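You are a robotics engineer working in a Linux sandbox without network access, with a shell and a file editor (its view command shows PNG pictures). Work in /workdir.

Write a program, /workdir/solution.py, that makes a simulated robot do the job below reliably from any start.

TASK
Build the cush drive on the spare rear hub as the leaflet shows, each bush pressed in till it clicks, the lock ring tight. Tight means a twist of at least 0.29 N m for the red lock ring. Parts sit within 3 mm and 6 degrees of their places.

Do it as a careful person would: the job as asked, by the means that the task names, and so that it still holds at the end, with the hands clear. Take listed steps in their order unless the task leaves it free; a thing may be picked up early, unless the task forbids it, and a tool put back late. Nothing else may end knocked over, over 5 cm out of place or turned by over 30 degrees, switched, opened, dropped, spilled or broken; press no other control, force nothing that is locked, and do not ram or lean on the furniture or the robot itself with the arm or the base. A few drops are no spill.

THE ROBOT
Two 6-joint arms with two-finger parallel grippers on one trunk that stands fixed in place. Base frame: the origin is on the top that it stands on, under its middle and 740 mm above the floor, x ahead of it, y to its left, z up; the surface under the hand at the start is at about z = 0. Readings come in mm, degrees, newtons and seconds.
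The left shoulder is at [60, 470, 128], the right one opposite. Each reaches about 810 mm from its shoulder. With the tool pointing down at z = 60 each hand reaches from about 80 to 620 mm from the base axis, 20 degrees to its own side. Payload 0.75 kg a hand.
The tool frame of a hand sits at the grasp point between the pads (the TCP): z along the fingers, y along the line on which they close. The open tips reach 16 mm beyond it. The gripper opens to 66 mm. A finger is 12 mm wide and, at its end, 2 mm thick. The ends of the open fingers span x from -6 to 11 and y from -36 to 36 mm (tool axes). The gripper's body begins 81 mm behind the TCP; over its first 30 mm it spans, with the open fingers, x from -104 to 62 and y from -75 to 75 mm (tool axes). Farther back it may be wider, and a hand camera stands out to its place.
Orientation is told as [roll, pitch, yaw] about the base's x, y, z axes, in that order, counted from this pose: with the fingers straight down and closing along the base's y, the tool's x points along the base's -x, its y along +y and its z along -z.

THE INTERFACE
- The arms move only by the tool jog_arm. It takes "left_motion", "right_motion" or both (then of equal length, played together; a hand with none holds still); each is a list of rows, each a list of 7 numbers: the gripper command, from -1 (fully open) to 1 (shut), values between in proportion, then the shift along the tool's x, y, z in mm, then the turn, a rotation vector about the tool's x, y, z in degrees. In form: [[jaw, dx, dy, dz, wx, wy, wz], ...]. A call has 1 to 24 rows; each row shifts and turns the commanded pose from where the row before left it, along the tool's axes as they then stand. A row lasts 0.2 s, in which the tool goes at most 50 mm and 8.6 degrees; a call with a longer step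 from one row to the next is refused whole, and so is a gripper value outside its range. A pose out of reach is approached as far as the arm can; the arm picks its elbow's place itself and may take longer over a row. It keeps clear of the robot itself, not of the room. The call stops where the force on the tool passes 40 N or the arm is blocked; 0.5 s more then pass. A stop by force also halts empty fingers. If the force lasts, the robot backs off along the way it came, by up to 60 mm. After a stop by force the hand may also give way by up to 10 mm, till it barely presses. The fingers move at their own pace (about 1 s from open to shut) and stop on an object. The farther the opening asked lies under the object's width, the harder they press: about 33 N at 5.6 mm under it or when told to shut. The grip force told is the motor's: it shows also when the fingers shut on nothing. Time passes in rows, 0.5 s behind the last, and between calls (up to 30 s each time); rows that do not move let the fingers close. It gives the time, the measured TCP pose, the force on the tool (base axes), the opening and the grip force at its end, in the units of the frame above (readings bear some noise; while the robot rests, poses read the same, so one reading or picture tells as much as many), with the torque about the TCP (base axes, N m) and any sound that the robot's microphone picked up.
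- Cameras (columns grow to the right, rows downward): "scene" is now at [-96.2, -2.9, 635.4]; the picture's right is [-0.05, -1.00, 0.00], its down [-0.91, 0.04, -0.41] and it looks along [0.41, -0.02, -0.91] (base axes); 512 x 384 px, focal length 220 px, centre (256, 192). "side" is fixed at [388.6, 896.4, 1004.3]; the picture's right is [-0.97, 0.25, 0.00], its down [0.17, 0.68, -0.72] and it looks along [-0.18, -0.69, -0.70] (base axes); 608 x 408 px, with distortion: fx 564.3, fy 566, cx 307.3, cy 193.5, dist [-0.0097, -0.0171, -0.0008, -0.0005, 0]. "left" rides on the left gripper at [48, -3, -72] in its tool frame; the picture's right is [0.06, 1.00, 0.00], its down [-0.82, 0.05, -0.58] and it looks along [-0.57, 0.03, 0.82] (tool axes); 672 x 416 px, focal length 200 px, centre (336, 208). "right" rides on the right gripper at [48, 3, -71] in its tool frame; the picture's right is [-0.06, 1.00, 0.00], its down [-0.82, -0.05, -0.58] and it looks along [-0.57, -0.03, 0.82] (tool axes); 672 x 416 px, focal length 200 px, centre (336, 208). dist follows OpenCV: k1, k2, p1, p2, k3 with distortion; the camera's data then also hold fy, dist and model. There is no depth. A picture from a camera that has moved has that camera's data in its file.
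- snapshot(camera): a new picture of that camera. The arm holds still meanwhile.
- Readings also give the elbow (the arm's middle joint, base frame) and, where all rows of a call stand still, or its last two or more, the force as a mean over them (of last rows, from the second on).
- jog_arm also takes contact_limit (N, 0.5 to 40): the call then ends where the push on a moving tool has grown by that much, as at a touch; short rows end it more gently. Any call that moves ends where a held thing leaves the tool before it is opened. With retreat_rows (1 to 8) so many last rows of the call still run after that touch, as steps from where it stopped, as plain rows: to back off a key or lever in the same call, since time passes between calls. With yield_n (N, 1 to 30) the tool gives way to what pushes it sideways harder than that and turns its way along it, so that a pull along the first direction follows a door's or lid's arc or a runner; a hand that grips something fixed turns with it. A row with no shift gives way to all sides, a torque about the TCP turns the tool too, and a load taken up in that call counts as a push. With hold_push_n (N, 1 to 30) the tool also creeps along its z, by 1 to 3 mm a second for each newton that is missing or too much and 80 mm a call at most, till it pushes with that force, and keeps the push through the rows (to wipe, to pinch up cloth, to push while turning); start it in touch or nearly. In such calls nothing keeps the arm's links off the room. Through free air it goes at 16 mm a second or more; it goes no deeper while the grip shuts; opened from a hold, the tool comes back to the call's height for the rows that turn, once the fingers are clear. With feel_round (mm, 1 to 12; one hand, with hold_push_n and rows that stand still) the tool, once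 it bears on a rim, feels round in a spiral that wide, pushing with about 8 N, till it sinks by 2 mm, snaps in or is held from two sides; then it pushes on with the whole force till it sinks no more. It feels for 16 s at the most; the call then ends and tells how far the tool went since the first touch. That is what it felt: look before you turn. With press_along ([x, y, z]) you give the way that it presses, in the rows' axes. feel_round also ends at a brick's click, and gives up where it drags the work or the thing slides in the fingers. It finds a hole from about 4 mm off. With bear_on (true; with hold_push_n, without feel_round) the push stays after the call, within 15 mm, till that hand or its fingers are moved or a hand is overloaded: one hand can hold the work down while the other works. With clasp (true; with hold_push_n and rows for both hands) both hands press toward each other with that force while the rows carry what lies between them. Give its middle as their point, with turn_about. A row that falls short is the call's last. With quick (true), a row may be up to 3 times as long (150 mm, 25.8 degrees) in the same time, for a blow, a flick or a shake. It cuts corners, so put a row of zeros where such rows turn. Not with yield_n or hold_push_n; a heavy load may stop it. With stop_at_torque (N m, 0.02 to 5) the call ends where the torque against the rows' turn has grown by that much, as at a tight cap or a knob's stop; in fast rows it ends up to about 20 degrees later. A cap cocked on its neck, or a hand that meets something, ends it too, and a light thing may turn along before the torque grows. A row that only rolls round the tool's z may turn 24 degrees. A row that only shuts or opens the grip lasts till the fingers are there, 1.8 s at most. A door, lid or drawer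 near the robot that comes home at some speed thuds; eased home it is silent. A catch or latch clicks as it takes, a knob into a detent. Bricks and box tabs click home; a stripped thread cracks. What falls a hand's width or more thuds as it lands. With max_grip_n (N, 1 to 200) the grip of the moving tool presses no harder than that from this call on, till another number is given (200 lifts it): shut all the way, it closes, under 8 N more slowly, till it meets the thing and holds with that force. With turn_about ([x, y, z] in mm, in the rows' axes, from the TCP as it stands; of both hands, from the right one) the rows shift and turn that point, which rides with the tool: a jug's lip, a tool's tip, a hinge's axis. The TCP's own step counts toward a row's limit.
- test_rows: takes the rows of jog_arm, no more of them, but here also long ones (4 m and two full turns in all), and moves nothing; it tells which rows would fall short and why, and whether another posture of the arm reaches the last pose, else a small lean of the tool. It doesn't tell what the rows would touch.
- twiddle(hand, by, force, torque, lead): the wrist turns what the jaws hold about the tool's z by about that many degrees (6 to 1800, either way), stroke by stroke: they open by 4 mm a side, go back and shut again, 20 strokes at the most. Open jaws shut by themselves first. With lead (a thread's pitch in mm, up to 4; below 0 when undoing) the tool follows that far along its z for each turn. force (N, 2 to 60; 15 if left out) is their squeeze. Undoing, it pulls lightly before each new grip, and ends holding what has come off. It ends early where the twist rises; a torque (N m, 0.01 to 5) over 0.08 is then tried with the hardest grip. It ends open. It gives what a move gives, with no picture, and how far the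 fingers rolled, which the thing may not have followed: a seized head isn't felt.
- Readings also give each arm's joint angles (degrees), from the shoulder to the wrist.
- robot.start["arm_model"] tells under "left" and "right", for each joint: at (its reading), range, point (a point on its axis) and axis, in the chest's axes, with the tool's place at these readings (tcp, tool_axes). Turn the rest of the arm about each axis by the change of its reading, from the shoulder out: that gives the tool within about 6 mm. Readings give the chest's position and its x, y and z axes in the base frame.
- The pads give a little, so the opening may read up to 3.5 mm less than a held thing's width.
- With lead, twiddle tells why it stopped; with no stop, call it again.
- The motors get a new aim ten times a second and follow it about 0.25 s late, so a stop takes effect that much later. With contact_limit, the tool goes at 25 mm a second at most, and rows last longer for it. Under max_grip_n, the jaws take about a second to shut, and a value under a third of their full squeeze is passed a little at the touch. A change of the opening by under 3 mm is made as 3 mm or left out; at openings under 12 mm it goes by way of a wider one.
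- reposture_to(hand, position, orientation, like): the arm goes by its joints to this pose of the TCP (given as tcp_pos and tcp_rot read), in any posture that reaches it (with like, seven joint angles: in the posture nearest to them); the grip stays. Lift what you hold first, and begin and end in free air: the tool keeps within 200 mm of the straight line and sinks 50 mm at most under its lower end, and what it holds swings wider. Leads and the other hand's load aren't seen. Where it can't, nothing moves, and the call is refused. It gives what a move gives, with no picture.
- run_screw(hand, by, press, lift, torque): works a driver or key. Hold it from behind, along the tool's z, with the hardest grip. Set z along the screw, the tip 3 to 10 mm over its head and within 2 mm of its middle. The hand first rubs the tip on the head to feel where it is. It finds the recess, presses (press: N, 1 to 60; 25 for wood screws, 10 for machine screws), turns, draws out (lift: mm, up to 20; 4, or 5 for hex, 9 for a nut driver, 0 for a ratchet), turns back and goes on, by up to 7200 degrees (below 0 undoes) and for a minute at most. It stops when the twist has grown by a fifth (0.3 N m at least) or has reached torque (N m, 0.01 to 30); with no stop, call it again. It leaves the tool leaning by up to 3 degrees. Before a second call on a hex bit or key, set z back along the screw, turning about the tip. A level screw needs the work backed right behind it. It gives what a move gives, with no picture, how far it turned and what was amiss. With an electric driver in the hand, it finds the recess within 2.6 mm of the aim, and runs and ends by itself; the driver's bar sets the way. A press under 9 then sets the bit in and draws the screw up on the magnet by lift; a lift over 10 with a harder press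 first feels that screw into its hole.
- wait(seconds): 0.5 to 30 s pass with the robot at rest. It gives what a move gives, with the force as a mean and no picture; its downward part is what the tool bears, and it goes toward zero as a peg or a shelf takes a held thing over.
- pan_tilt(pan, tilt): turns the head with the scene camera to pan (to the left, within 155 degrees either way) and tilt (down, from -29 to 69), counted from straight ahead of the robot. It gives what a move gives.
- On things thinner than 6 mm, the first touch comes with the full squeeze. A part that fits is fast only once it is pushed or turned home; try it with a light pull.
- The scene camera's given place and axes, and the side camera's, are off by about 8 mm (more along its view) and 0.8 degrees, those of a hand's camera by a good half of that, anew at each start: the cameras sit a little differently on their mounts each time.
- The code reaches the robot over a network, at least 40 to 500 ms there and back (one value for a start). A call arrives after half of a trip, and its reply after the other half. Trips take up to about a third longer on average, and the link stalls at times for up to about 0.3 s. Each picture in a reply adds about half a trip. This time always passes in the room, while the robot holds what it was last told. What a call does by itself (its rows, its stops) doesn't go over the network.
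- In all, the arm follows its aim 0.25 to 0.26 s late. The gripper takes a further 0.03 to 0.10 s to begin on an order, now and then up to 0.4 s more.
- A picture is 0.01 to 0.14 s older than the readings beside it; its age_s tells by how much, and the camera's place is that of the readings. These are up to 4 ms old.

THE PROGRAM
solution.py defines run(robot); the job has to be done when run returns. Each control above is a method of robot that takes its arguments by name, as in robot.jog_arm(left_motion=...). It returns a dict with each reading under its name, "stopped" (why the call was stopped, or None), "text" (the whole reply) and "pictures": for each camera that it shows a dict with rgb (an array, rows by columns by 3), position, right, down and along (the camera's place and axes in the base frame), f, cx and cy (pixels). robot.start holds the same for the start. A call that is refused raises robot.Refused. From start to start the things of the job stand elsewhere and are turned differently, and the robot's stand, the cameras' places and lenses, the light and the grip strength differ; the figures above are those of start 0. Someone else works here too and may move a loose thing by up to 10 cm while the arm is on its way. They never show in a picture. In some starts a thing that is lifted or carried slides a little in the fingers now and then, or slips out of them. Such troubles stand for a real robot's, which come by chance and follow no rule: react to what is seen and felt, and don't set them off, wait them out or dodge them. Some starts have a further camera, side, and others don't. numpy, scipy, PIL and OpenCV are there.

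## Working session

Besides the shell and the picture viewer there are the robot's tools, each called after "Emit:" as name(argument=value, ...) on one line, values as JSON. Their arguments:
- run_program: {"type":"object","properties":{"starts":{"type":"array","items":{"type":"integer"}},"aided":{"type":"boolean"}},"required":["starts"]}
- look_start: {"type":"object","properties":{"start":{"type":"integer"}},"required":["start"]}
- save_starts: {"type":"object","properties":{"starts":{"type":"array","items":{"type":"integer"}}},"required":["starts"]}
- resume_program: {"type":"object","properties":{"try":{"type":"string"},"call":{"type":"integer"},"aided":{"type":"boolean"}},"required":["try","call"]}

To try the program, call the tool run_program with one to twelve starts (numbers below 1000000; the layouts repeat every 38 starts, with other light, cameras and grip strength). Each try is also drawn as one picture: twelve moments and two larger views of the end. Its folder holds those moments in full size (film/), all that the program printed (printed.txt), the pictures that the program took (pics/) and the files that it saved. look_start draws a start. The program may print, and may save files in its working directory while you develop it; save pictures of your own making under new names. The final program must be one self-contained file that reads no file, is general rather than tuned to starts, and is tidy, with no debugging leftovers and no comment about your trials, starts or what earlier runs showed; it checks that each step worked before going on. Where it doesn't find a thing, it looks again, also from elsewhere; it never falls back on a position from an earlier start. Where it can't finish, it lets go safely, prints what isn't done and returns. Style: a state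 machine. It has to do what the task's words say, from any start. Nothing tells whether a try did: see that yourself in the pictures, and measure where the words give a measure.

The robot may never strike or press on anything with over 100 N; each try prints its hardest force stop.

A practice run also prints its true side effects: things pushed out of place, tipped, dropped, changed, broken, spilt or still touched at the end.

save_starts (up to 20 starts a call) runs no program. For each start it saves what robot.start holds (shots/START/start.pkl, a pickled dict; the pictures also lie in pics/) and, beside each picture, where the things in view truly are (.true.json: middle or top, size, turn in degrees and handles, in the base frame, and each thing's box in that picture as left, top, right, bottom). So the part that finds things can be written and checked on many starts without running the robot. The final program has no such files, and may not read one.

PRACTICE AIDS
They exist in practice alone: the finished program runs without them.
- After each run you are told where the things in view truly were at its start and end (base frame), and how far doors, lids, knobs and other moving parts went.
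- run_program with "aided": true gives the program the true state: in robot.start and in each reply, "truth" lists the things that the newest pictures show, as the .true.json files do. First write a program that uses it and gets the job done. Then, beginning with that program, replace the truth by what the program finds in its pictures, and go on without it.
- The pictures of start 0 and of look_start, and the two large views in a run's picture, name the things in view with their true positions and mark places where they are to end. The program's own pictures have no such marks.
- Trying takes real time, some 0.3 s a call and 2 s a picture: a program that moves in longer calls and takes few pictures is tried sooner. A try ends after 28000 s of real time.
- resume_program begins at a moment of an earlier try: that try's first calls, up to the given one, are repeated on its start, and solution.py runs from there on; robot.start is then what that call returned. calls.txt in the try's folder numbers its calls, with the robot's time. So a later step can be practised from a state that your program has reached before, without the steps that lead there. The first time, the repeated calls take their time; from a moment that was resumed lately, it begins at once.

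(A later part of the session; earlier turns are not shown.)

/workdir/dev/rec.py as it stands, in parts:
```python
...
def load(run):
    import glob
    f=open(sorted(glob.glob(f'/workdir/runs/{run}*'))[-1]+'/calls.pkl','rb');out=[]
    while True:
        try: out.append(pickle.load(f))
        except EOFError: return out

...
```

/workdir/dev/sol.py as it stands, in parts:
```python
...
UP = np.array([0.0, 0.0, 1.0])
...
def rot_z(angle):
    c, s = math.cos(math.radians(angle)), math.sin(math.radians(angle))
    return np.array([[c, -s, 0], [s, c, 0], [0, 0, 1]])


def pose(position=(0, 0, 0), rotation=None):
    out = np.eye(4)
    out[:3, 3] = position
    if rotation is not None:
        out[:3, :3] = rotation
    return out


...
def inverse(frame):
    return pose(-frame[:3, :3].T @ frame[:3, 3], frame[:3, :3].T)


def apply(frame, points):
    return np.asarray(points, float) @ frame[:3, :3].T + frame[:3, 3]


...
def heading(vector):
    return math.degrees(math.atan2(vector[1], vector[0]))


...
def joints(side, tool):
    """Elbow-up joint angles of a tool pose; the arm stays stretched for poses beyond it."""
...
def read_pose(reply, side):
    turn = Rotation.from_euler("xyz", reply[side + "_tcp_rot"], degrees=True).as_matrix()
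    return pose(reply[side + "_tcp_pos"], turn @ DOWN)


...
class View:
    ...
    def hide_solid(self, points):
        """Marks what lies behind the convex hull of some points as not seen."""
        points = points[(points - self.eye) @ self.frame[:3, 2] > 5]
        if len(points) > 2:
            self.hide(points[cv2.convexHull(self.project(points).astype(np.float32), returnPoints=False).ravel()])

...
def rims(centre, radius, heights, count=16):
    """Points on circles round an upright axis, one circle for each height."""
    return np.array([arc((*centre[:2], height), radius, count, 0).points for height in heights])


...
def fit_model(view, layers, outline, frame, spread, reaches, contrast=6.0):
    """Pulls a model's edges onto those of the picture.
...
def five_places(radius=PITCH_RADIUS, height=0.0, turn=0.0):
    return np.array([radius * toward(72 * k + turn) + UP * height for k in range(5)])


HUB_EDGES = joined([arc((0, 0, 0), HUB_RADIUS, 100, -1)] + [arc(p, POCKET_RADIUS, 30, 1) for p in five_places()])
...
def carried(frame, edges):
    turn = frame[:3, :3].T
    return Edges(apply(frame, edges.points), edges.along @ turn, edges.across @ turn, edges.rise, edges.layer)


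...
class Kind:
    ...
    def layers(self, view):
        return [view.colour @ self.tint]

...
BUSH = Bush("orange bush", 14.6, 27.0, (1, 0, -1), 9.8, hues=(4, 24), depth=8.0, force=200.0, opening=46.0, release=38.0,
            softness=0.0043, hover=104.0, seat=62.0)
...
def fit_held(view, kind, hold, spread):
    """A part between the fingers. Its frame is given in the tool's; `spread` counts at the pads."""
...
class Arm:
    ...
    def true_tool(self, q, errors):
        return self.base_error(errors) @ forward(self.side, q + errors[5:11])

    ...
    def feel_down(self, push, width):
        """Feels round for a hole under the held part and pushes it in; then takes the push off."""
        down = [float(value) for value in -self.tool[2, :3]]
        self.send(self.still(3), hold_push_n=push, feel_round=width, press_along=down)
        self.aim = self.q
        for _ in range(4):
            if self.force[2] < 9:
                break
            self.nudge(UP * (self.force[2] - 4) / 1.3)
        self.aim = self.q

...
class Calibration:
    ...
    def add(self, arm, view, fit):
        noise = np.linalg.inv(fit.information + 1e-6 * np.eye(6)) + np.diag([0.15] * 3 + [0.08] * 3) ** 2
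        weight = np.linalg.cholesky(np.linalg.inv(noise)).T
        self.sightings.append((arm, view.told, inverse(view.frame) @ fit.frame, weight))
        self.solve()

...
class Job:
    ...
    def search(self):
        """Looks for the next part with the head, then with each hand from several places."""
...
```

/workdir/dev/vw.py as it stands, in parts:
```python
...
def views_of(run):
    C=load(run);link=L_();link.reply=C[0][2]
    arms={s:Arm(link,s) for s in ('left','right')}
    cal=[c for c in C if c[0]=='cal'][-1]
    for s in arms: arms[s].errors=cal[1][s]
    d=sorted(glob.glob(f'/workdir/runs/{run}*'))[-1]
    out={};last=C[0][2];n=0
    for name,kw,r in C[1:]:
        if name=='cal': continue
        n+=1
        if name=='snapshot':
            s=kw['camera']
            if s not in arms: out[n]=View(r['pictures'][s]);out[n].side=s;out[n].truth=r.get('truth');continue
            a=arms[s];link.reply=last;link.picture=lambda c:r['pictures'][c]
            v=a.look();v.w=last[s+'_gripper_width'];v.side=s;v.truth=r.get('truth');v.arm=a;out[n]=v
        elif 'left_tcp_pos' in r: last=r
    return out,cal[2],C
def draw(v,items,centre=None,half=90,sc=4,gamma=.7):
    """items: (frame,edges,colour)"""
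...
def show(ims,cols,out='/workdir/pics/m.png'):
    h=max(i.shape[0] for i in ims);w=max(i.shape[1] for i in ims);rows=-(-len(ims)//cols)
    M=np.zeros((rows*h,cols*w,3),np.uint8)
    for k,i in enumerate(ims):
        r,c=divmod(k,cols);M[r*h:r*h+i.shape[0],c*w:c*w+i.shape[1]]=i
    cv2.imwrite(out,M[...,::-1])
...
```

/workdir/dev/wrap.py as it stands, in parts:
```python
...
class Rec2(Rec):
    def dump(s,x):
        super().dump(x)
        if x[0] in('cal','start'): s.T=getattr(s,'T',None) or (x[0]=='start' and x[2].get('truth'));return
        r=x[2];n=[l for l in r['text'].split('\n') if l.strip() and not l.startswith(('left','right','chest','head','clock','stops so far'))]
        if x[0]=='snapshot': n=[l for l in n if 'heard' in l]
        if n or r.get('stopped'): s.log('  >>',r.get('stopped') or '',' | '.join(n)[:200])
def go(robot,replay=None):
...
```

```bash
cd /workdir && cat > lg <<'E'
#!/bin/bash
cat /workdir/runs/$1/log.txt | sed 's/  */ /g; s/\[ /[/g; s/ \]/]/g'
E
chmod +x lg; for k in 0 1 3 5 7 9; do echo "--- $k"; ./lg 027_start$k | grep -E "plan orange|felt|seat " | head -15 | cut -c1-100 | awk '{printf "%s ", $0; if ($0 ~ /felt/) print ""}' | sed 's/plan orange bush//; s/\[[0-9]*\] seat/→/; s/\[[0-9]*\] felt/felt/'; done; ./lg 027_start0 | grep -A42 "== choose 3" | grep -v map | cut -c1-220
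```

```text
--- 0
[55]  [214.45 228.69 0.] cost 4.7 ('left', 0) → [233.75 37.68 62.] cost 6.8 felt [-1.29 0.88 4.05] [0.4 1.1 -6.2] 26.4 False 
[96]  [297.62 184.62 0.] cost 4.9 ('left', 0) → [285.22 54.26 62.] cost 7.3 felt [-0.05 -0.86 -0.43] [-5.1 17.8 2.5] 28.1 False 
[135]  [113.07 80.95 0.] cost 5.2 ('right', 0) → [233.61 -16.4 62.] cost 11.0 felt [-0.32 -0.37 -0.62] [0.8 2.7 5.7] 28.1 True 
[163]  [400.99 50.21 0.] cost 6.5 ('left', 0) → [316.89 10.43 62.] cost 20.2 felt [4.51 0.93 8.87] [1.2 -0.4 3.2] 24.4 False 
→ [316.89 10.43 62.] cost 20.2 felt [5.34 -0.08 7.28] [0.4 -0.5 -0.4] 24.4 False 
→ [316.89 10.43 62.] cost 20.2 --- 1
[55]  [470.67 292.11 0.] cost 4.8 ('left', 0) → [245.53 -2.27 62.] cost 5.5 felt [0.33 -0.73 -1.01] [-1.9 -4.9 2.7] 28.9 False 
[96]  [283.83 174.69 0.] cost 5.0 ('left', 0) → [298.49 8.66 62.] cost 6.7 felt [0.24 -0.81 -1.9] [1.2 -4.7 4.8] 26.9 True 
[121]  [80.72 174. 0.] cost 13.7 ('left', 10) → [239.55 -56.01 62.] cost 10.4 felt [1.31 0.4 1.79] [-0.5 2.2 -0.4] 28.5 False 
[165]  [375.59 158.44 0.] cost 14.2 ('left', 18) → [288.82 -78.3 62.] cost 10.5 felt [0.2 -2.09 0.22] [0. -0.4 4.1] 26.9 False 
[202]  [427.3 78.6 0.] cost 16.2 ('left', 18) → [325.24 -38.34 62.] cost 7.1 felt [2.74 -2.37 0.59] [-1.4 0.7 4.7] 26.9 False 
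--- 3
[55]  [465.61 222.59 0.] cost 4.9 ('left', 0) → [245.05 1.88 62.] cost 4.3 felt [-0.85 -0.19 4.44] [1.7 -2.1 1.5] 26.8 False 
[99]  [41.27 200.35 0.] cost 5.0 ('left', 0) → [298. 12.86 62.] cost 5.8 felt [0.6 -0.06 0.6] [1.5 -2. 4.3] 26.8 True 
[126]  [217.39 162.08 0.] cost 10.6 ('left', 0) → [239.13 -51.87 62.] cost 13.8 felt [0.01 -1.05 -1.18] [1.8 -2.2 1.5] 26.9 True 
[151]  [129.85 72.88 0.] cost 5.0 ('right', 0) → [288.42 -74.11 62.] cost 11.7 felt [-0.62 0.45 0.08] [-3.2 -17.1 2.9] 26.8 False 
[196]  [407.75 70.44 0.] cost 14.8 ('left', 10) [213] plan orange bush [453.72 40.22 0.] cost 15.6 ('left', 10) → [324.8 -34.11 62.] cost 16.8 --- 5
[55]  [148.05 -155.55 0.] cost 4.8 ('right', 0) [59] plan orange bush [137.64 -117.44 0.] cost 5.0 ('right', 0) [63] plan orange bush [441.24 94.41 0.] cost 4.7 ('left', 0) → [223.36 -9.27 62.] cost 7.7 felt [-0.14 0.21 -0.54] [1. -4.1 5.6] 26.7 True 
[93]  [157.74 91.98 0.] cost 4.8 ('left', 0) → [274.73 7.61 62.] cost 8.2 felt [0.23 4.39 8.25] [0.6 -2. 2.8] 23.6 False 
→ [274.73 7.61 62.] cost 8.2 felt [-1.35 4.68 7.09] [-4.9 16. 6.3] 22.6 False 
→ [274.73 7.61 62.] cost 8.2 felt [-0.25 5.04 5.91] [-6.7 16.1 6.9] 22.9 False 
[239]  [125.46 -61.77 0.] cost 5.6 ('right', 0) → [223.54 -63.34 62.] cost 7.2 felt [-0.36 0.19 -0.68] [-0.5 0. 2.8] 28.8 True 
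--- 7
[55]  [172.24 254.48 0.] cost 4.7 ('left', 0) → [254.53 36.66 62.] cost 5.9 felt [-0.24 -0.43 -0.55] [-1.8 2. 0.] 28.9 True 
[84]  [109.22 231.24 0.] cost 5.0 ('left', 0) [88] plan orange bush [86.39 276.2 0.] cost 5.0 ('left', 0) → [306.88 50.23 62.] cost 7.5 felt [0.34 -0.64 1.12] [-2.5 3.3 -0.6] 26.9 False 
[128]  [162.2 148.82 0.] cost 5.5 ('left', 0) → [251.27 -17.32 62.] cost 9.3 felt [-0.34 -1.02 -1.18] [0.8 -2.4 6.5] 27.0 True 
[153]  [95.17 -16.17 0.] cost 8.7 ('right', 0) → [301.6 -37.1 62.] cost 4.8 felt [-0.37 2.62 -2.38] [-1.3 -0.7 -3.7] 26.8 True 
[183]  [489.38 6.9 0.] cost 16.9 ('left', 18) → [335.97 4.65 62.] cost 5.9 --- 9
[55]  [473.68 202.28 0.] cost 5.2 ('left', 0) [70] plan orange bush [450.65 141.88 0.] cost 5.4 ('left', 0) → [247.22 23.31 62.] cost 10.6 felt [1.15 -0.7 0.75] [-12.3 9.8 4.7] 26.9 False 
[112]  [170.25 118.16 0.] cost 5.2 ('left', 0) → [300.13 34.47 62.] cost 6.1 felt [0.05 0.35 -1.02] [-3.4 3. -4.6] 26.6 True 
[139]  [422.58 102.99 0.] cost 6.1 ('left', 0) → [241.49 -30.46 62.] cost 12.4 felt [0.87 0.17 0.48] [-7.3 6.8 -2.8] 26.9 False 
[178]  [125.45 41.78 0.] cost 4.9 ('right', 0) → [290.86 -52.53 62.] cost 5.6 felt [0.14 0.04 -1.03] [-1.6 -0.9 1.7] 26.9 True 
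[208]  [431.08 -13.42 0.] cost 11.4 ('right', 10) → [327.1 -12.4 62.] cost 8.5 [163] == choose 3 t=228
[163] plan orange bush [400.99 50.21 0.] cost 6.5 ('left', 0)
[166] mv z248.0 [-1.26 -0.65 -2.05] [0.4 -0.7 -5.5] w66.1
[166] == locate 3 t=235
[169] mv z77.5 [2.77 -3.6 -0.5] [1.4 -1.6 3.1] w65.8
[170] found [413.76 38.58 -0.1] [12.77 -11.63 -0.1] share 1.00 82
[170] == grasp 3 t=242
[173] mv z70.4 [0.07 -1.03 -0.45] [-8.7 11.2 -1.] w45.8
[175] mv z57.0 [0.58 -1.53 4.09] [9.2 -11.9 0.7] w45.8
[178] mv z54.6 [0.18 -1.43 1.7] [11.4 -13.5 -0.6] w45.8
[181] mv z54.5 [0.77 -0.73 1.63] [7.5 -10.8 -1.3] w45.8
[182] again [0.04 0.03 -0.31] share 1.00 82
[184] mv z30.3 [-0.07 -0.08 -4.27] [1.1 -0.5 2.9] w45.8
[185] grip w 24.6 [0.12 -0.08 -6.66] [2.8 -3.2 3.7]
[186] mv z26.9 [-0.21 -0.08 2.3] [4.5 -5.5 -2.] w24.6
[187] held [-0.14 -0. 0.09] [0.16 0.24 -0.] share 0.77 50
[187] free [-0.4 -0.01 1.26] [0.2 0.74 -0.] share 0.89 59
[187] TRUE-belief [2.33 -5.56 2.6] tilt 0 vs 0.1
[187] == carry 3 t=259
[187] seat [316.89 10.43 62.] cost 20.2
[190] mv z103.9 [-0.18 0.98 -0.1] [6.5 -14. 1.6] w24.4
[191] held [0.34 0.01 0.] [-0.11 0.38 0.] share 0.98 63
[191] free [0.3 0.01 0.13] [-0.1 0.4 0.] share 1.00 64
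[191] TRUE-belief [1.24 -3.44 0.6] tilt 0 vs 0.2
[191] == press_in 3 t=264
[192] mv z91.6 [0.15 -1.53 -0.42] [0.6 -1.7 2.8] w24.4
[193] mv z83.1 [-0.36 -0.74 -1.91] [0.9 -2.6 2.5] w24.4
[194] mv z79.5 [-0.87 -0.04 -1.49] [-3.5 6.9 -0.6] w24.4
[195] >> stopped in row 3 (left hand): it sank and bears again, or is held from two sides; the commanded pose is now the measured one the left tool went since the first touch: [4.0, 1.3, -6.5] | stopped in row 3 (left ha
[195] felt [4.51 0.93 8.87] [1.2 -0.4 3.2] 24.4 False
[196] mv z109.1 [0.52 1.29 5.05] [-0.1 -0.2 -4.2] w24.4
[196] == carry 3 t=277
[196] seat [316.89 10.43 62.] cost 20.2
[199] mv z104.0 [-0.06 -0.52 0.01] [2. -1.2 4.1] w24.4
[200] held [-4.7 0.01 -1.24] [0.08 -17.38 -0.01] share 0.73 47
[200] free [-6.37 0.39 4.32] [-0.08 -9.03 -0.01] share 0.43 29
[200] TRUE-belief [0.18 -3.92 1.49] tilt 22 vs 0.1
[200] == press_in 3 t=279
[201] mv z91.2 [-0.45 -1.33 -0.8] [1.6 -0.5 3.2] w24.4
[202] mv z84.4 [-0.57 -0.04 -0.57] [7.2 -13.2 1.2] w24.4
[203] mv z83.1 [0.03 -0.44 2.08] [6.2 -11.6 1.] w24.4
[204] >> stopped in row 3 (left hand): it sank and bears again, or is held from two sides; the commanded pose is now the measured one the left tool went since the first touch: [3.5, 0.9, -3.9] | stopped in row 3 (left ha
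```

```bash
cd /workdir && ./lg 027_start9 | grep -A32 "== choose 7" | grep -v map | cut -c1-160
```

```text
[297] == choose 7 t=438
[297] plan sprocket [319.37 -258.56 20.] cost 11.1 ('right', 0)
[300] mv z251.0 [-1.51 2.6 0.96] [2.4 0.8 -1.8] w65.9
[300] == locate 7 t=445
[303] mv z123.1 [1.02 1.85 3.06] [0.4 1.6 4.] w65.9
[304] found [319.92 -259.86 19.64] [0.56 -1.29 -0.36] share 0.82 171
[304] == grasp 7 t=449
[307] mv z71.7 [1.53 1.91 2.05] [1.8 1. 3.6] w40.0
[309] mv z51.4 [0.39 0.37 -0.2] [1.3 0.9 3.6] w40.0
[310] again [0.35 0.14 -0.28] share 0.83 88
[312] mv z31.9 [0.51 0.05 2.52] [-1.2 -0.2 9.] w40.0
[313] grip w 28.5 [-0.05 -0.56 0.35] [-2.2 -2.2 6.9]
[316] mv z55.9 [-1.5 -1.5 -3.47] [-1. -0.9 -4.8] w40.3
[316] == locate 7 t=463
[319] mv z121.0 [0.35 -0.51 1.] [1.5 1.4 2.4] w65.9
[320] found [323.24 -259.05 19.85] [2.96 0.66 0.49] share 0.86 180
[320] == grasp 7 t=466
[323] mv z72.1 [0.52 2.01 2.24] [1.7 1.1 2.4] w40.0
[325] mv z51.8 [1.07 -0.82 -0.09] [1. 1. 3.2] w40.0
[328] mv z51.9 [0.6 1.03 0.08] [1.1 1.4 3.3] w40.0
[329] again [0. 0.05 -0.31] share 0.82 85
[331] mv z32.1 [0.33 0.96 2.55] [-1.1 -1. 7.1] w39.7
[332] grip w 28.5 [0.53 0.44 1.45] [-0.2 -0.4 8.2]
[335] mv z57.3 [-1.2 -0.91 -3.27] [-0.7 -1.2 -4.9] w40.3
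[335] == locate 7 t=484
[338] mv z119.4 [-0.74 -1.32 -0.59] [5.1 3.8 -0.2] w65.9
[339] found [327.19 -256.01 19.61] [3.95 3. 0.07] share 0.87 184
[339] == grasp 7 t=488
[342] mv z71.0 [0.65 1.47 1.36] [2.2 -0.3 3.6] w40.0
[344] mv z51.7 [0.39 -0.56 0.11] [1.5 1.6 3.1] w40.0
```

```bash
cd /workdir && sed -i "s/s.log('  >>',r.get('stopped') or '',' | '.join(n)\[:200\])/s.log('  >>',' | '.join(n).replace('; the commanded pose is now the measured one','').replace(' tool went since the first touch','').replace('it sank and bears again, or is held from two sides','sank')[:200])/" dev/wrap.py; f(){ sed 's/; the commanded pose.*first touch:/ /; s/| stopped.*//; s/it sank and bears again, or is held from two sides/sank/' | grep -v -E "map|==|TRUE" | cut -c1-130; }; echo 3; ./lg 027_start3 | grep -B7 -A14 "== carry 4" | head -26 | f; echo 5; ./lg 027_start5 | grep -B7 -A14 "== carry 1" | head -22 | f; echo 7;  ./lg 027_start7 | grep -B7 -A14 "== carry 4" | head -26 | f; echo 9; ./lg 027_start9 | grep -B7 -A14 "== carry 4" | head -22 | f
```

```text
3
[222] again [-0.12 -0.05 -0.11] share 0.96 79
[224] mv z34.0 [0.86 0.99 -1.75] [0.7 -0.6 2.6] w46.0
[225] grip w 25.1 [0.66 1.87 -3.93] [-5.7 7. 0.5]
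[226] mv z26.9 [-0.08 0.27 1.64] [1.2 -0.7 -3.6] w25.1
[227] held [0.05 0.15 -0.15] [0.2 0.1 0.03] share 0.66 44
[227] free [0.44 0.14 -1.18] [0.26 -0.14 0.05] share 0.84 56
[227] seat [324.8 -34.11 62.] cost 16.8
[230] mv z100.9 [-0.56 0.93 -3.12] [4.4 -8.1 -1.7] w25.1
[231] held [0.32 -0.05 -0.15] [-0.19 0.63 -0.03] share 0.77 51
[231] free [0.73 -0.01 -0.93] [-0.05 0.47 -0.01] share 0.86 57
[232] mv z93.6 [0.4 -0.29 1.59] [7. -15.8 2.3] w25.1
[233] mv z83.6 [-0.35 -0.49 -1.39] [6.3 -12.8 1.3] w27.3
[234] mv z78.0 [-0.93 0.32 -2.97] [-6.4 13.2 -1.3] w28.5
[235] >> stopped in row 3 (left hand): sank  [6.6, -0.1, -6.4] 
[235] felt [7.94 -0.18 8.73] [-2.6 4.5 2.9] 27.3 False
[236] mv z104.6 [-0.77 -0.06 0.61] [-3. 8.2 -1.8] w27.3
[236] seat [324.8 -34.11 62.] cost 16.8
[239] mv z107.6 [0.96 1.14 3.61] [8.1 -14.5 2.3] w27.2
[240] held [-0.74 -1.04 -0.27] [-0.48 -6.01 -0.07] share 0.27 19
[240] free [2.39 -0.16 -6.69] [0.06 -6.48 0.04] share 0.48 32
5
[100] again [-0.42 0.15 -0.42] share 0.99 81
[102] mv z33.2 [0.82 0.44 -1.4] [0.2 -2.1 3.6] w45.6
[103] grip w 24.2 [-0.37 0.71 -2.19] [1.5 -2. 7.9]
[104] mv z22.8 [-0.1 0.48 -1.79] [-0.4 0.7 -4.3] w24.2
[105] held [-0.37 0.2 0.19] [0.07 0.29 0.] share 0.79 52
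[105] free [-0.59 0.23 1.2] [0.1 0.7 0.] share 0.91 60
[105] seat [274.73 7.61 62.] cost 8.2
[110] mv z104.5 [-0.14 -1.22 0.5] [-4.5 11.2 -3.2] w24.2
[111] held [0.4 -0.03 0.21] [0.19 0.9 0.] share 1.00 66
[111] free [0.3 -0.02 0.58] [0.18 1.06 0.] share 0.97 64
[112] mv z92.6 [0.73 -0.2 0.59] [1.3 -1.6 3.6] w24.2
[113] mv z85.9 [-0. -0.56 0.9] [1. -1.4 3.2] w24.2
[114] mv z79.5 [-1.24 -0.33 -1.46] [1.4 -1.9 2.4] w24.2
[115] >> stopped in row 3 (left hand): sank  [1.1, 5.4, -6.8] 
[115] felt [0.23 4.39 8.25] [0.6 -2. 2.8] 23.6 False
[116] mv z105.5 [-0.15 -0.41 1.45] [-4. 10.6 -3.8] w23.2
[116] seat [274.73 7.61 62.] cost 8.2
7
[199] again [0.27 -0.08 -0.33] share 1.00 72
[201] mv z35.4 [-0.95 -0.98 0.54] [1.9 -2.7 3.1] w46.0
[202] grip w 25.0 [-0.86 -0.98 -0.26] [-2. 2.5 2.3]
[203] mv z26.9 [0.58 0.28 2.63] [-0.1 0. -3.7] w25.0
[204] held [-0.14 -0.31 -0.21] [0.34 -0.02 0.11] share 1.00 68
[204] free [-0.04 -0.29 -0.46] [0.31 -0.06 0.1] share 0.96 65
[204] seat [335.97 4.65 62.] cost 5.9
[208] mv z102.2 [-0.83 -0.2 -1.79] [0.6 -0.6 2.7] w25.0
[209] held [0.24 -0.08 0.04] [0.14 0.43 0.05] share 1.00 68
[209] free [0.26 -0.08 -0.04] [0.15 0.39 0.05] share 1.00 68
[210] mv z92.3 [-0.53 -0.63 0.28] [0.8 -0.9 2.7] w25.0
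[211] mv z85.7 [-0.19 -0.35 0.67] [0.2 -1.6 3.2] w27.1
[212] mv z82.7 [0.18 -0.46 1.66] [0.6 -1.7 3.3] w28.7
[213] >> stopped in row 3 (left hand): sank  [-6.6, -0.6, -5.5] 
[213] felt [-5.05 -0.17 10.46] [-1.7 0.4 5.2] 28.8 False
[214] mv z106.6 [0.57 0. 2.54] [-5.7 9.7 -2.3] w28.8
[214] seat [335.97 4.65 62.] cost 5.9
[217] mv z106.4 [-0.32 0.81 2.43] [6.3 -12.3 1.1] w28.8
[218] held [7.26 -1.47 1.07] [0.35 18.56 0.31] share 0.35 27
[218] free [28.23 -0.57 -13.78] [-0.23 52.43 0.51] share 0.13 9
9
[217] again [-0.07 0.13 -0.55] share 0.98 80
[219] mv z35.2 [-0.21 -0.18 -0.24] [1.6 2.2 3.] w46.1
[220] grip w 24.0 [-0.08 -0.19 -1.61] [-3.7 -4.4 4.1]
[221] mv z22.9 [-1.03 -0.83 -1.32] [-1.3 -1.4 -4.3] w24.0
[222] held [0.06 -0.1 0.19] [-0.1 0.29 0.02] share 0.82 56
[222] free [-0.21 -0.1 1.2] [-0.1 0.63 0.02] share 0.85 58
[222] seat [327.1 -12.4 62.] cost 8.5
[225] mv z103.5 [-0.36 -0.66 -0.46] [0.3 1.9 3.2] w24.0
[226] held [0.07 0.05 0.03] [-0.15 -0.43 0.02] share 0.80 53
[226] free [0.05 0.06 0.05] [-0.17 -0.45 0.03] share 0.82 54
[227] mv z91.3 [0.65 1.06 -0.66] [0.5 3.8 3.4] w24.0
[228] mv z85.1 [0.38 0.73 0.14] [1.5 2.3 3.3] w26.6
[229] mv z80.1 [0.69 -0.39 -0.85] [1.6 3.5 2.6] w28.5
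[230] >> stopped in row 3 (right hand): sank  [-0.5, -0.4, -1.1] | heard: snap 
[230] felt [-0.07 0.45 -1.22] [1.1 1. 0.5] 28.5 True
[233] mv z130.6 [0.64 -0.42 4.97] [-0.1 -1. -4.6] w38.4
[234] mv z140.7 [-0.47 -0.54 0.1] [0.1 -1.2 -4.1] w65.9
```

```bash
cd /workdir && export OMP_NUM_THREADS=1 && sed -i "s#f=open(sorted(glob.glob(f'/workdir/runs/{run}\*'))\[-1\]+'/calls.pkl','rb')#f=open((glob.glob(f'/workdir/runs/{run}') or sorted(glob.glob(f'/workdir/runs/{run}*')))[-1]+'/calls.pkl','rb')#" dev/rec.py && cat > dev/t38.py <<'E'
from vw import *
import re
def vec(t): return np.array([float(x) for x in t.replace(',',' ').split()])
ims=[]
for run in sys.argv[1:]:
    V,hub,C=views_of(run);C=[c for c in C if c[0]!='cal'];first=set()
    for n,c in enumerate(C):
        if c[1].get('feel_round')!=3: continue
        m=max(k for k in V if k<n);v=V[m];a=v.arm
        tool=lambda i:a.true_tool(joints(a.side,read_pose(C[i][2],a.side)),a.errors)
        P=apply(hub,five_places());i=np.argmin(np.linalg.norm(P-apply(v.tool,[2,0,30]),axis=1));K=P[i]
        if i in first: continue
        first.add(i)
        ax=rot_z(heading(v.tool[:,0]))
        hold=inverse(v.tool)@pose(apply(v.tool,[2,0,13])-UP*22,ax)
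        hold=fit_held(v,BUSH,hold,[5,1,5,.7,3,1e-3]).frame;hold=fit_held(v,BUSH,hold,[5,1,5,.7,3,1e-3]).frame
        w=copy.copy(v);w.hide_solid(apply(v.tool@hold,np.concatenate(rims((0,0),16,(0,27)))));w.hidden=w.hidden|(cv2.dilate(np.uint8(BUSH.layers(v)[0]>40),np.ones((5,5)))>0)
        w.hide_solid(np.concatenate(rims(hub[:3,3],10,(77,100,143))))
        F=pose(K,hub[:3,:3]);E=carried(inverse(F)@hub,HUB_EDGES)
        f=fit_model(w,[w.grey],lambda e:E,F,[3,3,2,.5,.5,.5],(5,3,2,2))
        d=f.frame[:3,3]-K
        went=vec(re.search(r'first touch: \[(.*?)\]',C[n][2]['text']).group(1))
        b=(tool(n-1)@hold)[:3,3]
        print(run[4:],n,a.side[0],'tilt%3.0f'%math.degrees(math.asin(v.tool[2,0])),'q3 %3.0f'%joints(a.side,v.tool)[2],'pocket',np.round(d@ax,1),'%.2f'%f.share,'bush-belief',np.round((b-K)@ax,1),'bush-seen',np.round((b-K-d)@ax,1)[:2],'touch',np.round((tool(n)[:3,3]-went-tool(n-1)[:3,3]+b-K-d)@ax,1),'went',np.round(went@ax,1),'w',C[n-1][2][a.side+'_gripper_width'])
        if abs(went[:2]).max()>3.5: ims.append(draw(w,[(f.frame,E,(0,255,0))],K,110,2))
show(ims,4)
E
python3 dev/t38.py 027_start{0,1,3,5,7,9} | sed 's/  */ /g; s/\[ /[/g'
```

```text
start0 79 l tilt -0 q3 75 pocket [0.1 0.2 0.3] 0.80 bush-belief [0. -1.2 3. ] bush-seen [-0.1 -1.4] touch [-0.2 -1.2 -0.3] went [1.9 1.2 -11.5] w 24.4
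start0 116 l tilt -0 q3 74 pocket [-0. -0. -0.1] 0.94 bush-belief [0.4 0.1 3.2] bush-seen [0.5 0.1] touch [0.1 0. -14.7] went [-0.7 0.1 -0.4] w 28.4
start0 158 r tilt 0 q3 70 pocket [0.1 -0.2 -0.1] 0.91 bush-belief [0.3 0.4 2.7] bush-seen [0.2 0.6] touch [0.2 0.4 -15. ] went [0.4 -0.2 -0.9] w 24.1
start0 195 l tilt -0 q3 54 pocket [-0. -0.4 0.1] 0.82 bush-belief [-0.6 0.2 2.4] bush-seen [-0.6 0.5] touch [0.1 -0. 0.2] went [4.2 0.3 -6.5] w 24.4
start1 79 l tilt -0 q3 61 pocket [-0.4 -0.2 0.1] 0.81 bush-belief [1.3 1.1 3.2] bush-seen [1.7 1.2] touch [0.2 0.4 -15.6] went [0.8 -0.6 -0.7] w 24.2
start1 116 l tilt 0 q3 55 pocket [0. -0.3 0. ] 0.86 bush-belief [-0.8 0.7 2.8] bush-seen [-0.8 1. ] touch [-0.5 1.1 -0.8] went [0.5 -1. -16.1] w 26.5
start1 141 l tilt-10 q3 44 pocket [0.3 0.2 -0.1] 0.89 bush-belief [-0.1 2. 4.1] bush-seen [-0.4 1.8] touch [-0. 1.3 -2.1] went [-1.2 -1.5 -11.3] w 24.2
start1 185 l tilt 18 q3 54 pocket [-0.1 -0.2 -0.4] 0.89 bush-belief [0.7 0.4 2.4] bush-seen [0.8 0.5] touch [0.8 0.8 0.3] went [-0.6 -0.6 -15.9] w 26.5
start1 223 l tilt 19 q3 48 pocket [-0.2 0.1 -0.2] 0.90 bush-belief [0.9 0.6 5.7] bush-seen [1.1 0.5] touch [2.2 -0.2 0.9] went [0.2 -0.1 -15.2] w 27.7
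start3 81 l tilt -1 q3 62 pocket [0.1 0. 0.4] 0.82 bush-belief [-0.3 -0.7 3.6] bush-seen [-0.4 -0.8] touch [0.8 0. -0.2] went [0.3 0.7 -10.2] w 24.9
start3 121 l tilt -0 q3 58 pocket [-0. 0.2 0.3] 0.91 bush-belief [2.2 -0.7 4.9] bush-seen [2.3 -0.9] touch [2.7 -0.1 -13.2] went [0.8 0. -1.3] w 26.7
start3 146 l tilt -0 q3 37 pocket [-0.2 -0. 0.3] 0.85 bush-belief [0.3 0.9 5.3] bush-seen [0.5 1. ] touch [0.8 -0. -14.1] went [-0.3 -0.7 -1.7] w 23.6
start3 174 r tilt 0 q3 79 pocket [0.2 -0.2 -0.3] 0.89 bush-belief [1.2 -0.6 5.6] bush-seen [1. -0.4] touch [0.1 0.4 -13.1] went [-0.3 -1.1 0.1] w 26.7
start3 235 l tilt 10 q3 40 pocket [0.2 0.3 0.1] 0.81 bush-belief [-0.7 0.3 2. ] bush-seen [-0.9 -0. ] touch [1. -0. 0.9] went [6.6 0.6 -6.4] w 28.5
start5 88 l tilt -1 q3 62 pocket [0.1 -0.1 0.6] 0.90 bush-belief [0.3 0.4 2.6] bush-seen [0.3 0.6] touch [0.4 0.5 -15.6] went [0.6 -0.6 -1. ] w 22.6
start5 115 l tilt -0 q3 60 pocket [0. 0.1 -0.1] 0.92 bush-belief [0. 1.3 1.9] bush-seen [-0. 1.2] touch [-0.4 1.1 -0.5] went [5.4 -0.8 -6.8] w 24.2
start5 262 r tilt 0 q3 84 pocket [0.1 -0.3 0.7] 0.75 bush-belief [0.4 0.3 2.9] bush-seen [0.3 0.6] touch [0.3 0.5 -1.5] went [0.4 -0.5 -15.4] w 28.8
start5 291 r tilt -0 q3 82 pocket [-0. -0.3 0.3] 0.80 bush-belief [0.4 0.3 4.1] bush-seen [0.4 0.5] touch [0.4 0.7 -14.9] went [0.1 -0.5 -0.8] w 23.6
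start5 318 r tilt-10 q3 60 pocket [-0.3 0.4 -0.2] 0.81 bush-belief [0.5 -0.3 2.4] bush-seen [0.8 -0.7] touch [0.2 -0.4 -15.3] went [-0.2 -0.6 0. ] w 26.7
start7 79 l tilt -0 q3 72 pocket [-0.1 0.3 0.3] 0.88 bush-belief [0.3 1.7 4. ] bush-seen [0.4 1.4] touch [0.5 0.6 -15. ] went [-0.1 -0.4 -0.9] w 25.0
start7 110 l tilt 0 q3 68 pocket [-0.1 0. -0. ] 0.94 bush-belief [0.5 -0.3 3.1] bush-seen [0.5 -0.3] touch [0.2 -0.1 0.2] went [0.1 0.4 -14. ] w 27.0
start7 148 l tilt 0 q3 54 pocket [0.3 0.1 0.4] 0.86 bush-belief [0.6 0.4 4.9] bush-seen [0.3 0.3] touch [0.9 -0.2 -15. ] went [-0.2 -0.4 -1.5] w 23.5
start7 178 r tilt 0 q3 64 pocket [-0.3 -0.4 0. ] 0.87 bush-belief [0.5 -0.6 5.7] bush-seen [0.8 -0.2] touch [-0.3 0.4 -14.5] went [-0.6 -0.4 -2. ] w 24.2
start7 213 l tilt 18 q3 64 pocket [-0.6 -0.5 -0.1] 0.93 bush-belief [0.4 -0.4 5.8] bush-seen [1. 0.1] touch [1.2 1.7 0.9] went [-6.5 -1.1 -5.5] w 28.7
start9 92 l tilt 0 q3 70 pocket [-0.1 0.1 0.4] 0.89 bush-belief [-0. -0.7 1.5] bush-seen [0.1 -0.7] touch [-0. -0.1 -15.5] went [-0.3 -0.6 -0.1] w 26.9
start9 134 l tilt 0 q3 64 pocket [0.1 -0.2 0.3] 0.92 bush-belief [0.8 1.4 0.7] bush-seen [0.7 1.6] touch [0.6 0.6 -15.5] went [0.4 -0.4 -0.9] w 22.7
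start9 159 l tilt -0 q3 50 pocket [-0.2 0.3 0.4] 0.89 bush-belief [-4.2 -1.5 -17.7] bush-seen [-3.9 -1.9] touch [-4.6 -0.5 -32.4] went [-0.7 -0.2 -0.1] w 23.0
start9 203 r tilt -1 q3 72 pocket [-0. -0.2 0. ] 0.91 bush-belief [0.5 0.8 4.9] bush-seen [0.5 1. ] touch [-0.1 0.8 -14.9] went [0.4 -0.6 -1. ] w 23.4
start9 230 r tilt-10 q3 52 pocket [-0.2 0.1 -0.1] 0.87 bush-belief [0.8 0.1 3.1] bush-seen [1. -0.] touch [0.8 0.2 -15.1] went [-0.2 -0.6 -1.1] w 28.5
```

View /workdir/pics/m.png

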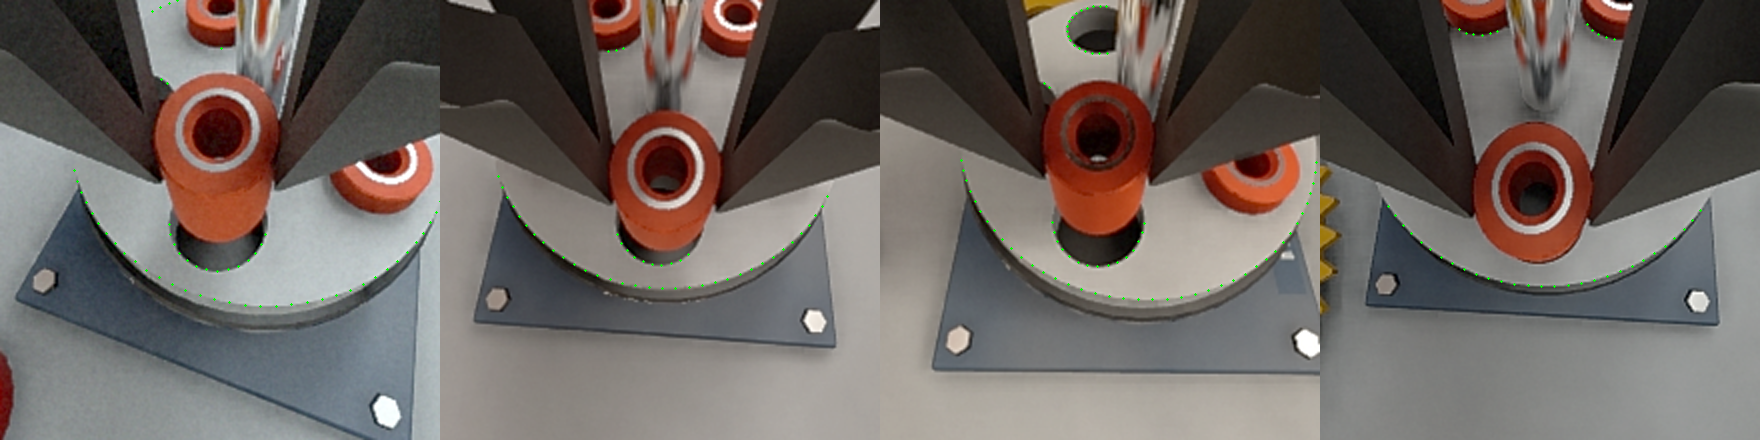

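```bash
cd /workdir && for k in 0 1 3 5 7 9; do ./lg 027_start$k | grep -A1 "heard: snap" | grep thumb; done; echo; for k in 1 5 9; do ./lg 027_start$k | grep -E "sits" | cut -c1-120; done; ./lg 027_start1 | sed -n '/== choose 5/,/== choose 7/p' | grep -v -E "map|==" | cut -c1-110; for k in 0 1 3 5 7 9; do ./lg 027_start$k | grep -E "found|again" | grep -o -E "share [0-9.]+" | cut -c7- | sort | head -7 | tr '\n' ' '; echo; done
```

```text
[91] thumb [-1.08 -0.55 -2.05] [-1.2 1.7 21.3]
[130] thumb [0.33 1.42 -2.12] [-0.9 3.9 26.3]
[91] thumb [0.92 0.31 -2.35] [0.2 2.3 19.1]
[160] thumb [-0.21 -0.57 -0.92] [-1.6 0.2 20.9]
[197] thumb [0.71 -2.25 -0.03] [-1.2 1.7 17.5]
[238] thumb [0.94 -1.63 -0.62] [-3.9 3.6 25.1]
[94] thumb [-0.9 -0.18 -1.44] [-1.3 3.2 22.8]
[191] thumb [0.58 0.94 -0.89] [-0.8 -2.1 21.2]
[234] thumb [0.1 -2.81 -0.04] [1.3 -0.4 5.8]
[337] thumb [-0.35 0.05 0.04] [-0.2 -1.7 21.7]
[123] thumb [0.48 0.69 -3.35] [-0.4 2. 22.6]
[107] thumb [0.5 0.8 -1.12] [-2.3 5.4 29.6]
[173] thumb [2.17 -0.34 -1.12] [1.6 -2.8 21.3]

[84] sits orange bush [-0.3 0.18 0.36] [0.04 0.35 0.] share 0.91 69
[96] sits orange bush [-0.06 0.03 -0.81] [-0.43 -0.09 -0.] share 0.87 66
[121] sits orange bush [-0.23 0.1 -0.73] [-1.18 0.55 -0.] share 0.95 72
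[146] sits orange bush [-0.73 0.39 0.73] [0.61 -0.06 0.] share 0.86 65
[165] sits orange bush [-0.18 0.09 -1.14] [-0.44 -0.95 0.] share 0.86 65
[190] sits orange bush [0.12 -0.03 1.32] [0.14 -0.31 -0.] share 0.85 61
[202] sits orange bush [0.06 0.3 -0.35] [-0.17 0.01 -0.] share 0.86 62
[228] sits orange bush [-0.64 0.15 1.52] [0.77 -0.21 0.] share 0.94 68
[243] sits orange bush [-0.24 0.13 0.34] [0.14 -0.06 0.] share 0.97 70
[271] sits blue spacer [0.13 -0.43 -1.21] [-1.24 -0.9 0.] share 0.50 39
[331] sits drive flange [0.09 0.11 0.37] [-0.14 -0.28 0.31] share 0.58 98
[93] sits orange bush [-0.32 0.4 -0.08] [-0.24 -0.11 0.] share 0.96 73
[140] sits orange bush [-0.36 5.9 9.08] [-8.64 -2.65 -0.] share 0.83 63
[153] sits orange bush [-0.1 6.55 9.66] [-7.32 -2.81 -0.02] share 0.96 73
[165] sits orange bush [-0.16 6.13 9.5] [-7.76 -2.94 -0.05] share 0.89 68
[178] sits orange bush [-0.58 6.27 9.85] [-7.95 -2.65 -0.] share 0.83 63
[190] sits orange bush [-0.63 6. 9.51] [-7.8 -2.94 -0.02] share 0.78 59
[202] sits orange bush [-1.88 4.84 6.71] [-0.77 -1.11 0.01] share 0.70 53
[214] sits orange bush [-1.38 4.31 6.36] [-0.39 -0.7 0.] share 0.64 49
[227] sits orange bush [-0.31 4.11 6.53] [-0.46 -0.05 0.] share 0.63 48
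[239] sits orange bush [-0.17 0.52 -0.94] [0.32 0.34 -0.] share 0.99 75
[267] sits orange bush [-0.21 -0.04 -0.08] [0.6 -0.62 0.] share 0.92 70
[296] sits orange bush [-0.21 -0.05 -0.81] [0.64 -0.09 -0.] share 0.84 64
[324] sits orange bush [0.67 -0.14 1.4] [-0.35 0.86 -0.] share 0.91 69
[342] sits orange bush [0.25 0. -0.31] [0.64 -0.26 0.] share 0.82 62
[371] sits blue spacer [0.34 -0.29 0.41] [-0.77 -2.4 0.] share 0.55 43
[405] sits drive flange [0.52 -0.56 0.3] [-0.52 -0.02 -0.03] share 0.69 124
[98] sits orange bush [-0.62 0.61 1.05] [0.64 0.44 0.] share 0.95 72
[112] sits orange bush [-0.02 -0.23 -0.74] [-0.47 0.05 0.] share 0.91 69
[139] sits orange bush [0.13 0.18 -0.83] [-1.06 0.31 -0.] share 0.97 74
[166] sits orange bush [-0.64 -0.01 1.26] [0.34 0.8 -0.] share 0.88 67
[178] sits orange bush [-0.12 -0.11 -0.7] [-0.13 -1.12 0.] share 0.86 65
[208] sits orange bush [-0.07 -0.69 0.03] [0.48 -0.17 0.] share 0.87 66
[235] sits orange bush [-0. -0.23 -0.49] [0.75 -0.47 -0.] share 0.88 67
[264] sits blue spacer [-0.21 -0.25 -0.58] [-1.48 -0.69 0.01] share 0.47 38
[297] sits drive flange [0.4 -0.19 -0.1] [-0.4 -0.34 0.38] share 0.66 118
[243] plan blue spacer [193.39 210.62 0.] cost 13.2 ('left', 10)
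[248] mv z80.6 [-1.34 -1.02 1.44] [0.4 -0.3 3.5] w65.9
[249] found [194.66 210.02 -2.03] [1.27 -0.6 -2.03] share 0.74 58
[251] mv z35.2 [0.12 0.83 -0.99] [-0.4 -0.1 3.2] w48.0
[252] again [0.28 -0.3 0.12] share 0.87 67
[254] mv z17.8 [0.2 0.55 -0.53] [0.9 -0.1 3.9] w48.0
[255] grip w 28.9 [-0.68 0.44 -1.51] [-0.9 1.7 1.7]
[256] mv z21.3 [-0.88 0.45 -1.75] [0. -0.9 -5.] w28.9
[257] held [-0.48 0.26 0.26] [-0.13 -1.77 0.03] share 0.80 47
[257] free [-0.84 0.35 0.79] [-0.15 -2.27 0.03] share 0.79 46
[257] TRUE-belief [1.37 0.99 4.17] tilt 0 vs 0.4
[257] seat [279.53 -33.25 77.] cost 9.1
[260] mv z172.0 [1.48 -1.11 0.51] [3.2 -5.7 -0.8] w28.9
[261] held [-0.19 -0.08 -0.2] [0.07 -1.47 -0.] share 0.98 56
[261] free [0.07 -0.11 -0.7] [0.07 -1.25 -0.01] share 0.98 56
[261] TRUE-belief [-1.09 1.33 2.49] tilt 2 vs 0.4
[263] mv z152.3 [-0.82 -0.45 0.78] [5.7 -12.7 3.] w28.9
[264] mv z138.1 [0.53 -0.03 1.63] [5.9 -15.5 4.4] w28.9
[265] mv z83.0 [0.59 -0.49 -1.97] [0.4 -3.6 3.4] w28.9
[266] mv z75.7 [0.01 -0.38 0.73] [4.4 -12.6 0.9] w28.9
[269] mv z123.7 [0.59 0.09 -0.74] [-0.1 0.9 -3.6] w37.1
[270] mv z134.0 [-0.41 0.38 0.34] [0.4 0.3 -4.] w65.9
[271] sits blue spacer [0.13 -0.43 -1.21] [-1.24 -0.9 0.] share 0.50 39
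[271] TRUE-belief [-0.53 0.25 1.5] tilt 0 vs 0.0
[271] plan drive flange [435.84 -36.54 0.] cost 5.5 ('right', 10)
[274] mv z248.4 [0.16 1.87 -1.63] [4.9 -0.3 2.1] w65.9
[277] mv z112.0 [0.63 2.09 0.83] [1.6 2.7 3.7] w65.9
[278] found [436.69 -36.52 -0.79] [0.85 0.02 -0.79] share 0.85 144
[281] mv z96.4 [0.11 0.87 5.05] [9.5 11.2 1.5] w62.0
[283] mv z72.3 [-0.88 0.31 -1.09] [1.5 3.1 2.8] w62.0
[284] again [0.03 0.11 0.] share 0.71 116
[286] mv z51.0 [-0.04 0.85 0.58] [1.9 1.8 3.6] w62.0
[287] grip w 43.3 [-0.15 1.05 -0.61] [-4.8 -4.5 1.9]
[288] mv z19.4 [-0.95 -1.24 -4.85] [0.7 0.8 -7.] w43.3
[289] held [0.12 0.48 -0.05] [-0.09 -0.34 -0.27] share 0.66 78
[289] free [0.1 0.47 -0.05] [-0.07 -0.37 -0.27] share 0.66 78
[289] TRUE-belief [-4.28 1.58 2.14] tilt 0 vs 0.5
[289] seat [279.53 -33.25 72.5] cost 0.4
[290] >> stopped in row 4 (right hand): the held thing left the tool; the commanded pose is now the measured o
[290] mv z121.7 [154.72 -4.46 -49.86] [-2.5 -3.2 -1.5] w0.0
[293] mv z205.0 [-0.41 -0.54 2.87] [-9.3 -11.6 -4.9] w65.9
[296] mv z249.9 [-2.26 -0.78 -0.1] [2.2 0. -4.8] w65.9
[297] plan drive flange [439.33 -36.71 0.] cost 5.6 ('right', 10)
[300] mv z110.4 [1.75 1.84 -0.8] [0.9 2.4 2.7] w65.9
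[301] found [436.74 -35.28 -0.58] [-2.59 1.43 -0.58] share 0.83 138
[304] mv z90.5 [0.16 -0.56 -1.12] [1.8 2.2 2.5] w62.0
[306] mv z72.8 [0.16 -0.07 -0.81] [1.3 -0.1 3.3] w62.0
[307] again [0.03 -0.01 -0.09] share 0.74 119
[309] mv z51.4 [0.3 0.05 0.92] [10. 10.4 -0.9] w62.0
[310] grip w 42.9 [-0.88 -1.16 1.52] [-1.2 -1.4 -1.1]
[311] mv z18.4 [-1.66 -1.43 -5.94] [-0.7 0.6 -6.1] w42.9
[312] held [1.33 0.18 -0.26] [-0.04 0.08 -0.12] share 0.72 87
[312] free [1.33 0.18 -0.26] [-0.03 0.06 -0.12] share 0.72 87
[312] TRUE-belief [-4.89 -0.06 1.13] tilt 0 vs 0.6
[312] seat [279.53 -33.25 72.5] cost 0.4
[315] mv z170.5 [-1.17 -0.23 -1.03] [5.3 12.2 1.9] w42.9
[316] held [-0.54 -0.03 -0.08] [0.16 -1.25 0.14] share 0.36 44
[316] free [-0.62 0. -0.2] [0.11 -1.43 0.13] share 0.35 43
[316] TRUE-belief [-3.44 2.6 1.03] tilt 0 vs 0.3
[318] mv z153.0 [-0.31 0.26 1.47] [4.4 11.4 1.7] w42.9
[319] mv z142.6 [-0.43 0.57 -0.39] [5.6 10. -0.2] w42.9
[320] mv z132.0 [1.26 -0.4 -0.97] [5.7 11.9 0.3] w42.9
[321] mv z121.3 [0.08 0.36 0.28] [5.4 12.2 0.3] w42.9
[322] mv z103.8 [0.02 0.56 -1.17] [-0.9 0.3 0.6] w42.9
[323] mv z97.7 [-0.02 0.52 2.65] [-0.5 0.4 1.7] w42.9
[324] mv z84.2 [0.11 0.45 1.25] [-1. 0.2 3.8] w42.9
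[325] mv z83.2 [0.2 0.44 2.75] [0. -0.8 5.] w42.9
[326] mv z72.9 [0.25 0.61 2.44] [-0.6 -1.3 11.] w42.9
[329] mv z158.2 [-0.06 0.76 2.72] [0. -0.3 -5.2] w55.8
[330] mv z191.1 [-0.27 -0.61 2.83] [0. 0.4 -5.2] w65.9
[331] sits drive flange [0.09 0.11 0.37] [-0.14 -0.28 0.31] share 0.58 98
[331] TRUE-belief [-3.53 3.25 1.] tilt 0 vs 0.0
0.98 0.99 1.00 1.00 1.00 1.00 1.00 
0.68 0.69 0.70 0.70 0.71 0.71 0.72 
0.00 0.05 0.89 0.94 0.94 0.96 0.99 
0.06 0.07 0.68 0.74 0.75 0.75 0.75 
0.04 0.88 0.96 0.99 1.00 1.00 1.00 
0.00 0.02 0.64 0.67 0.75 0.80 0.82 
```

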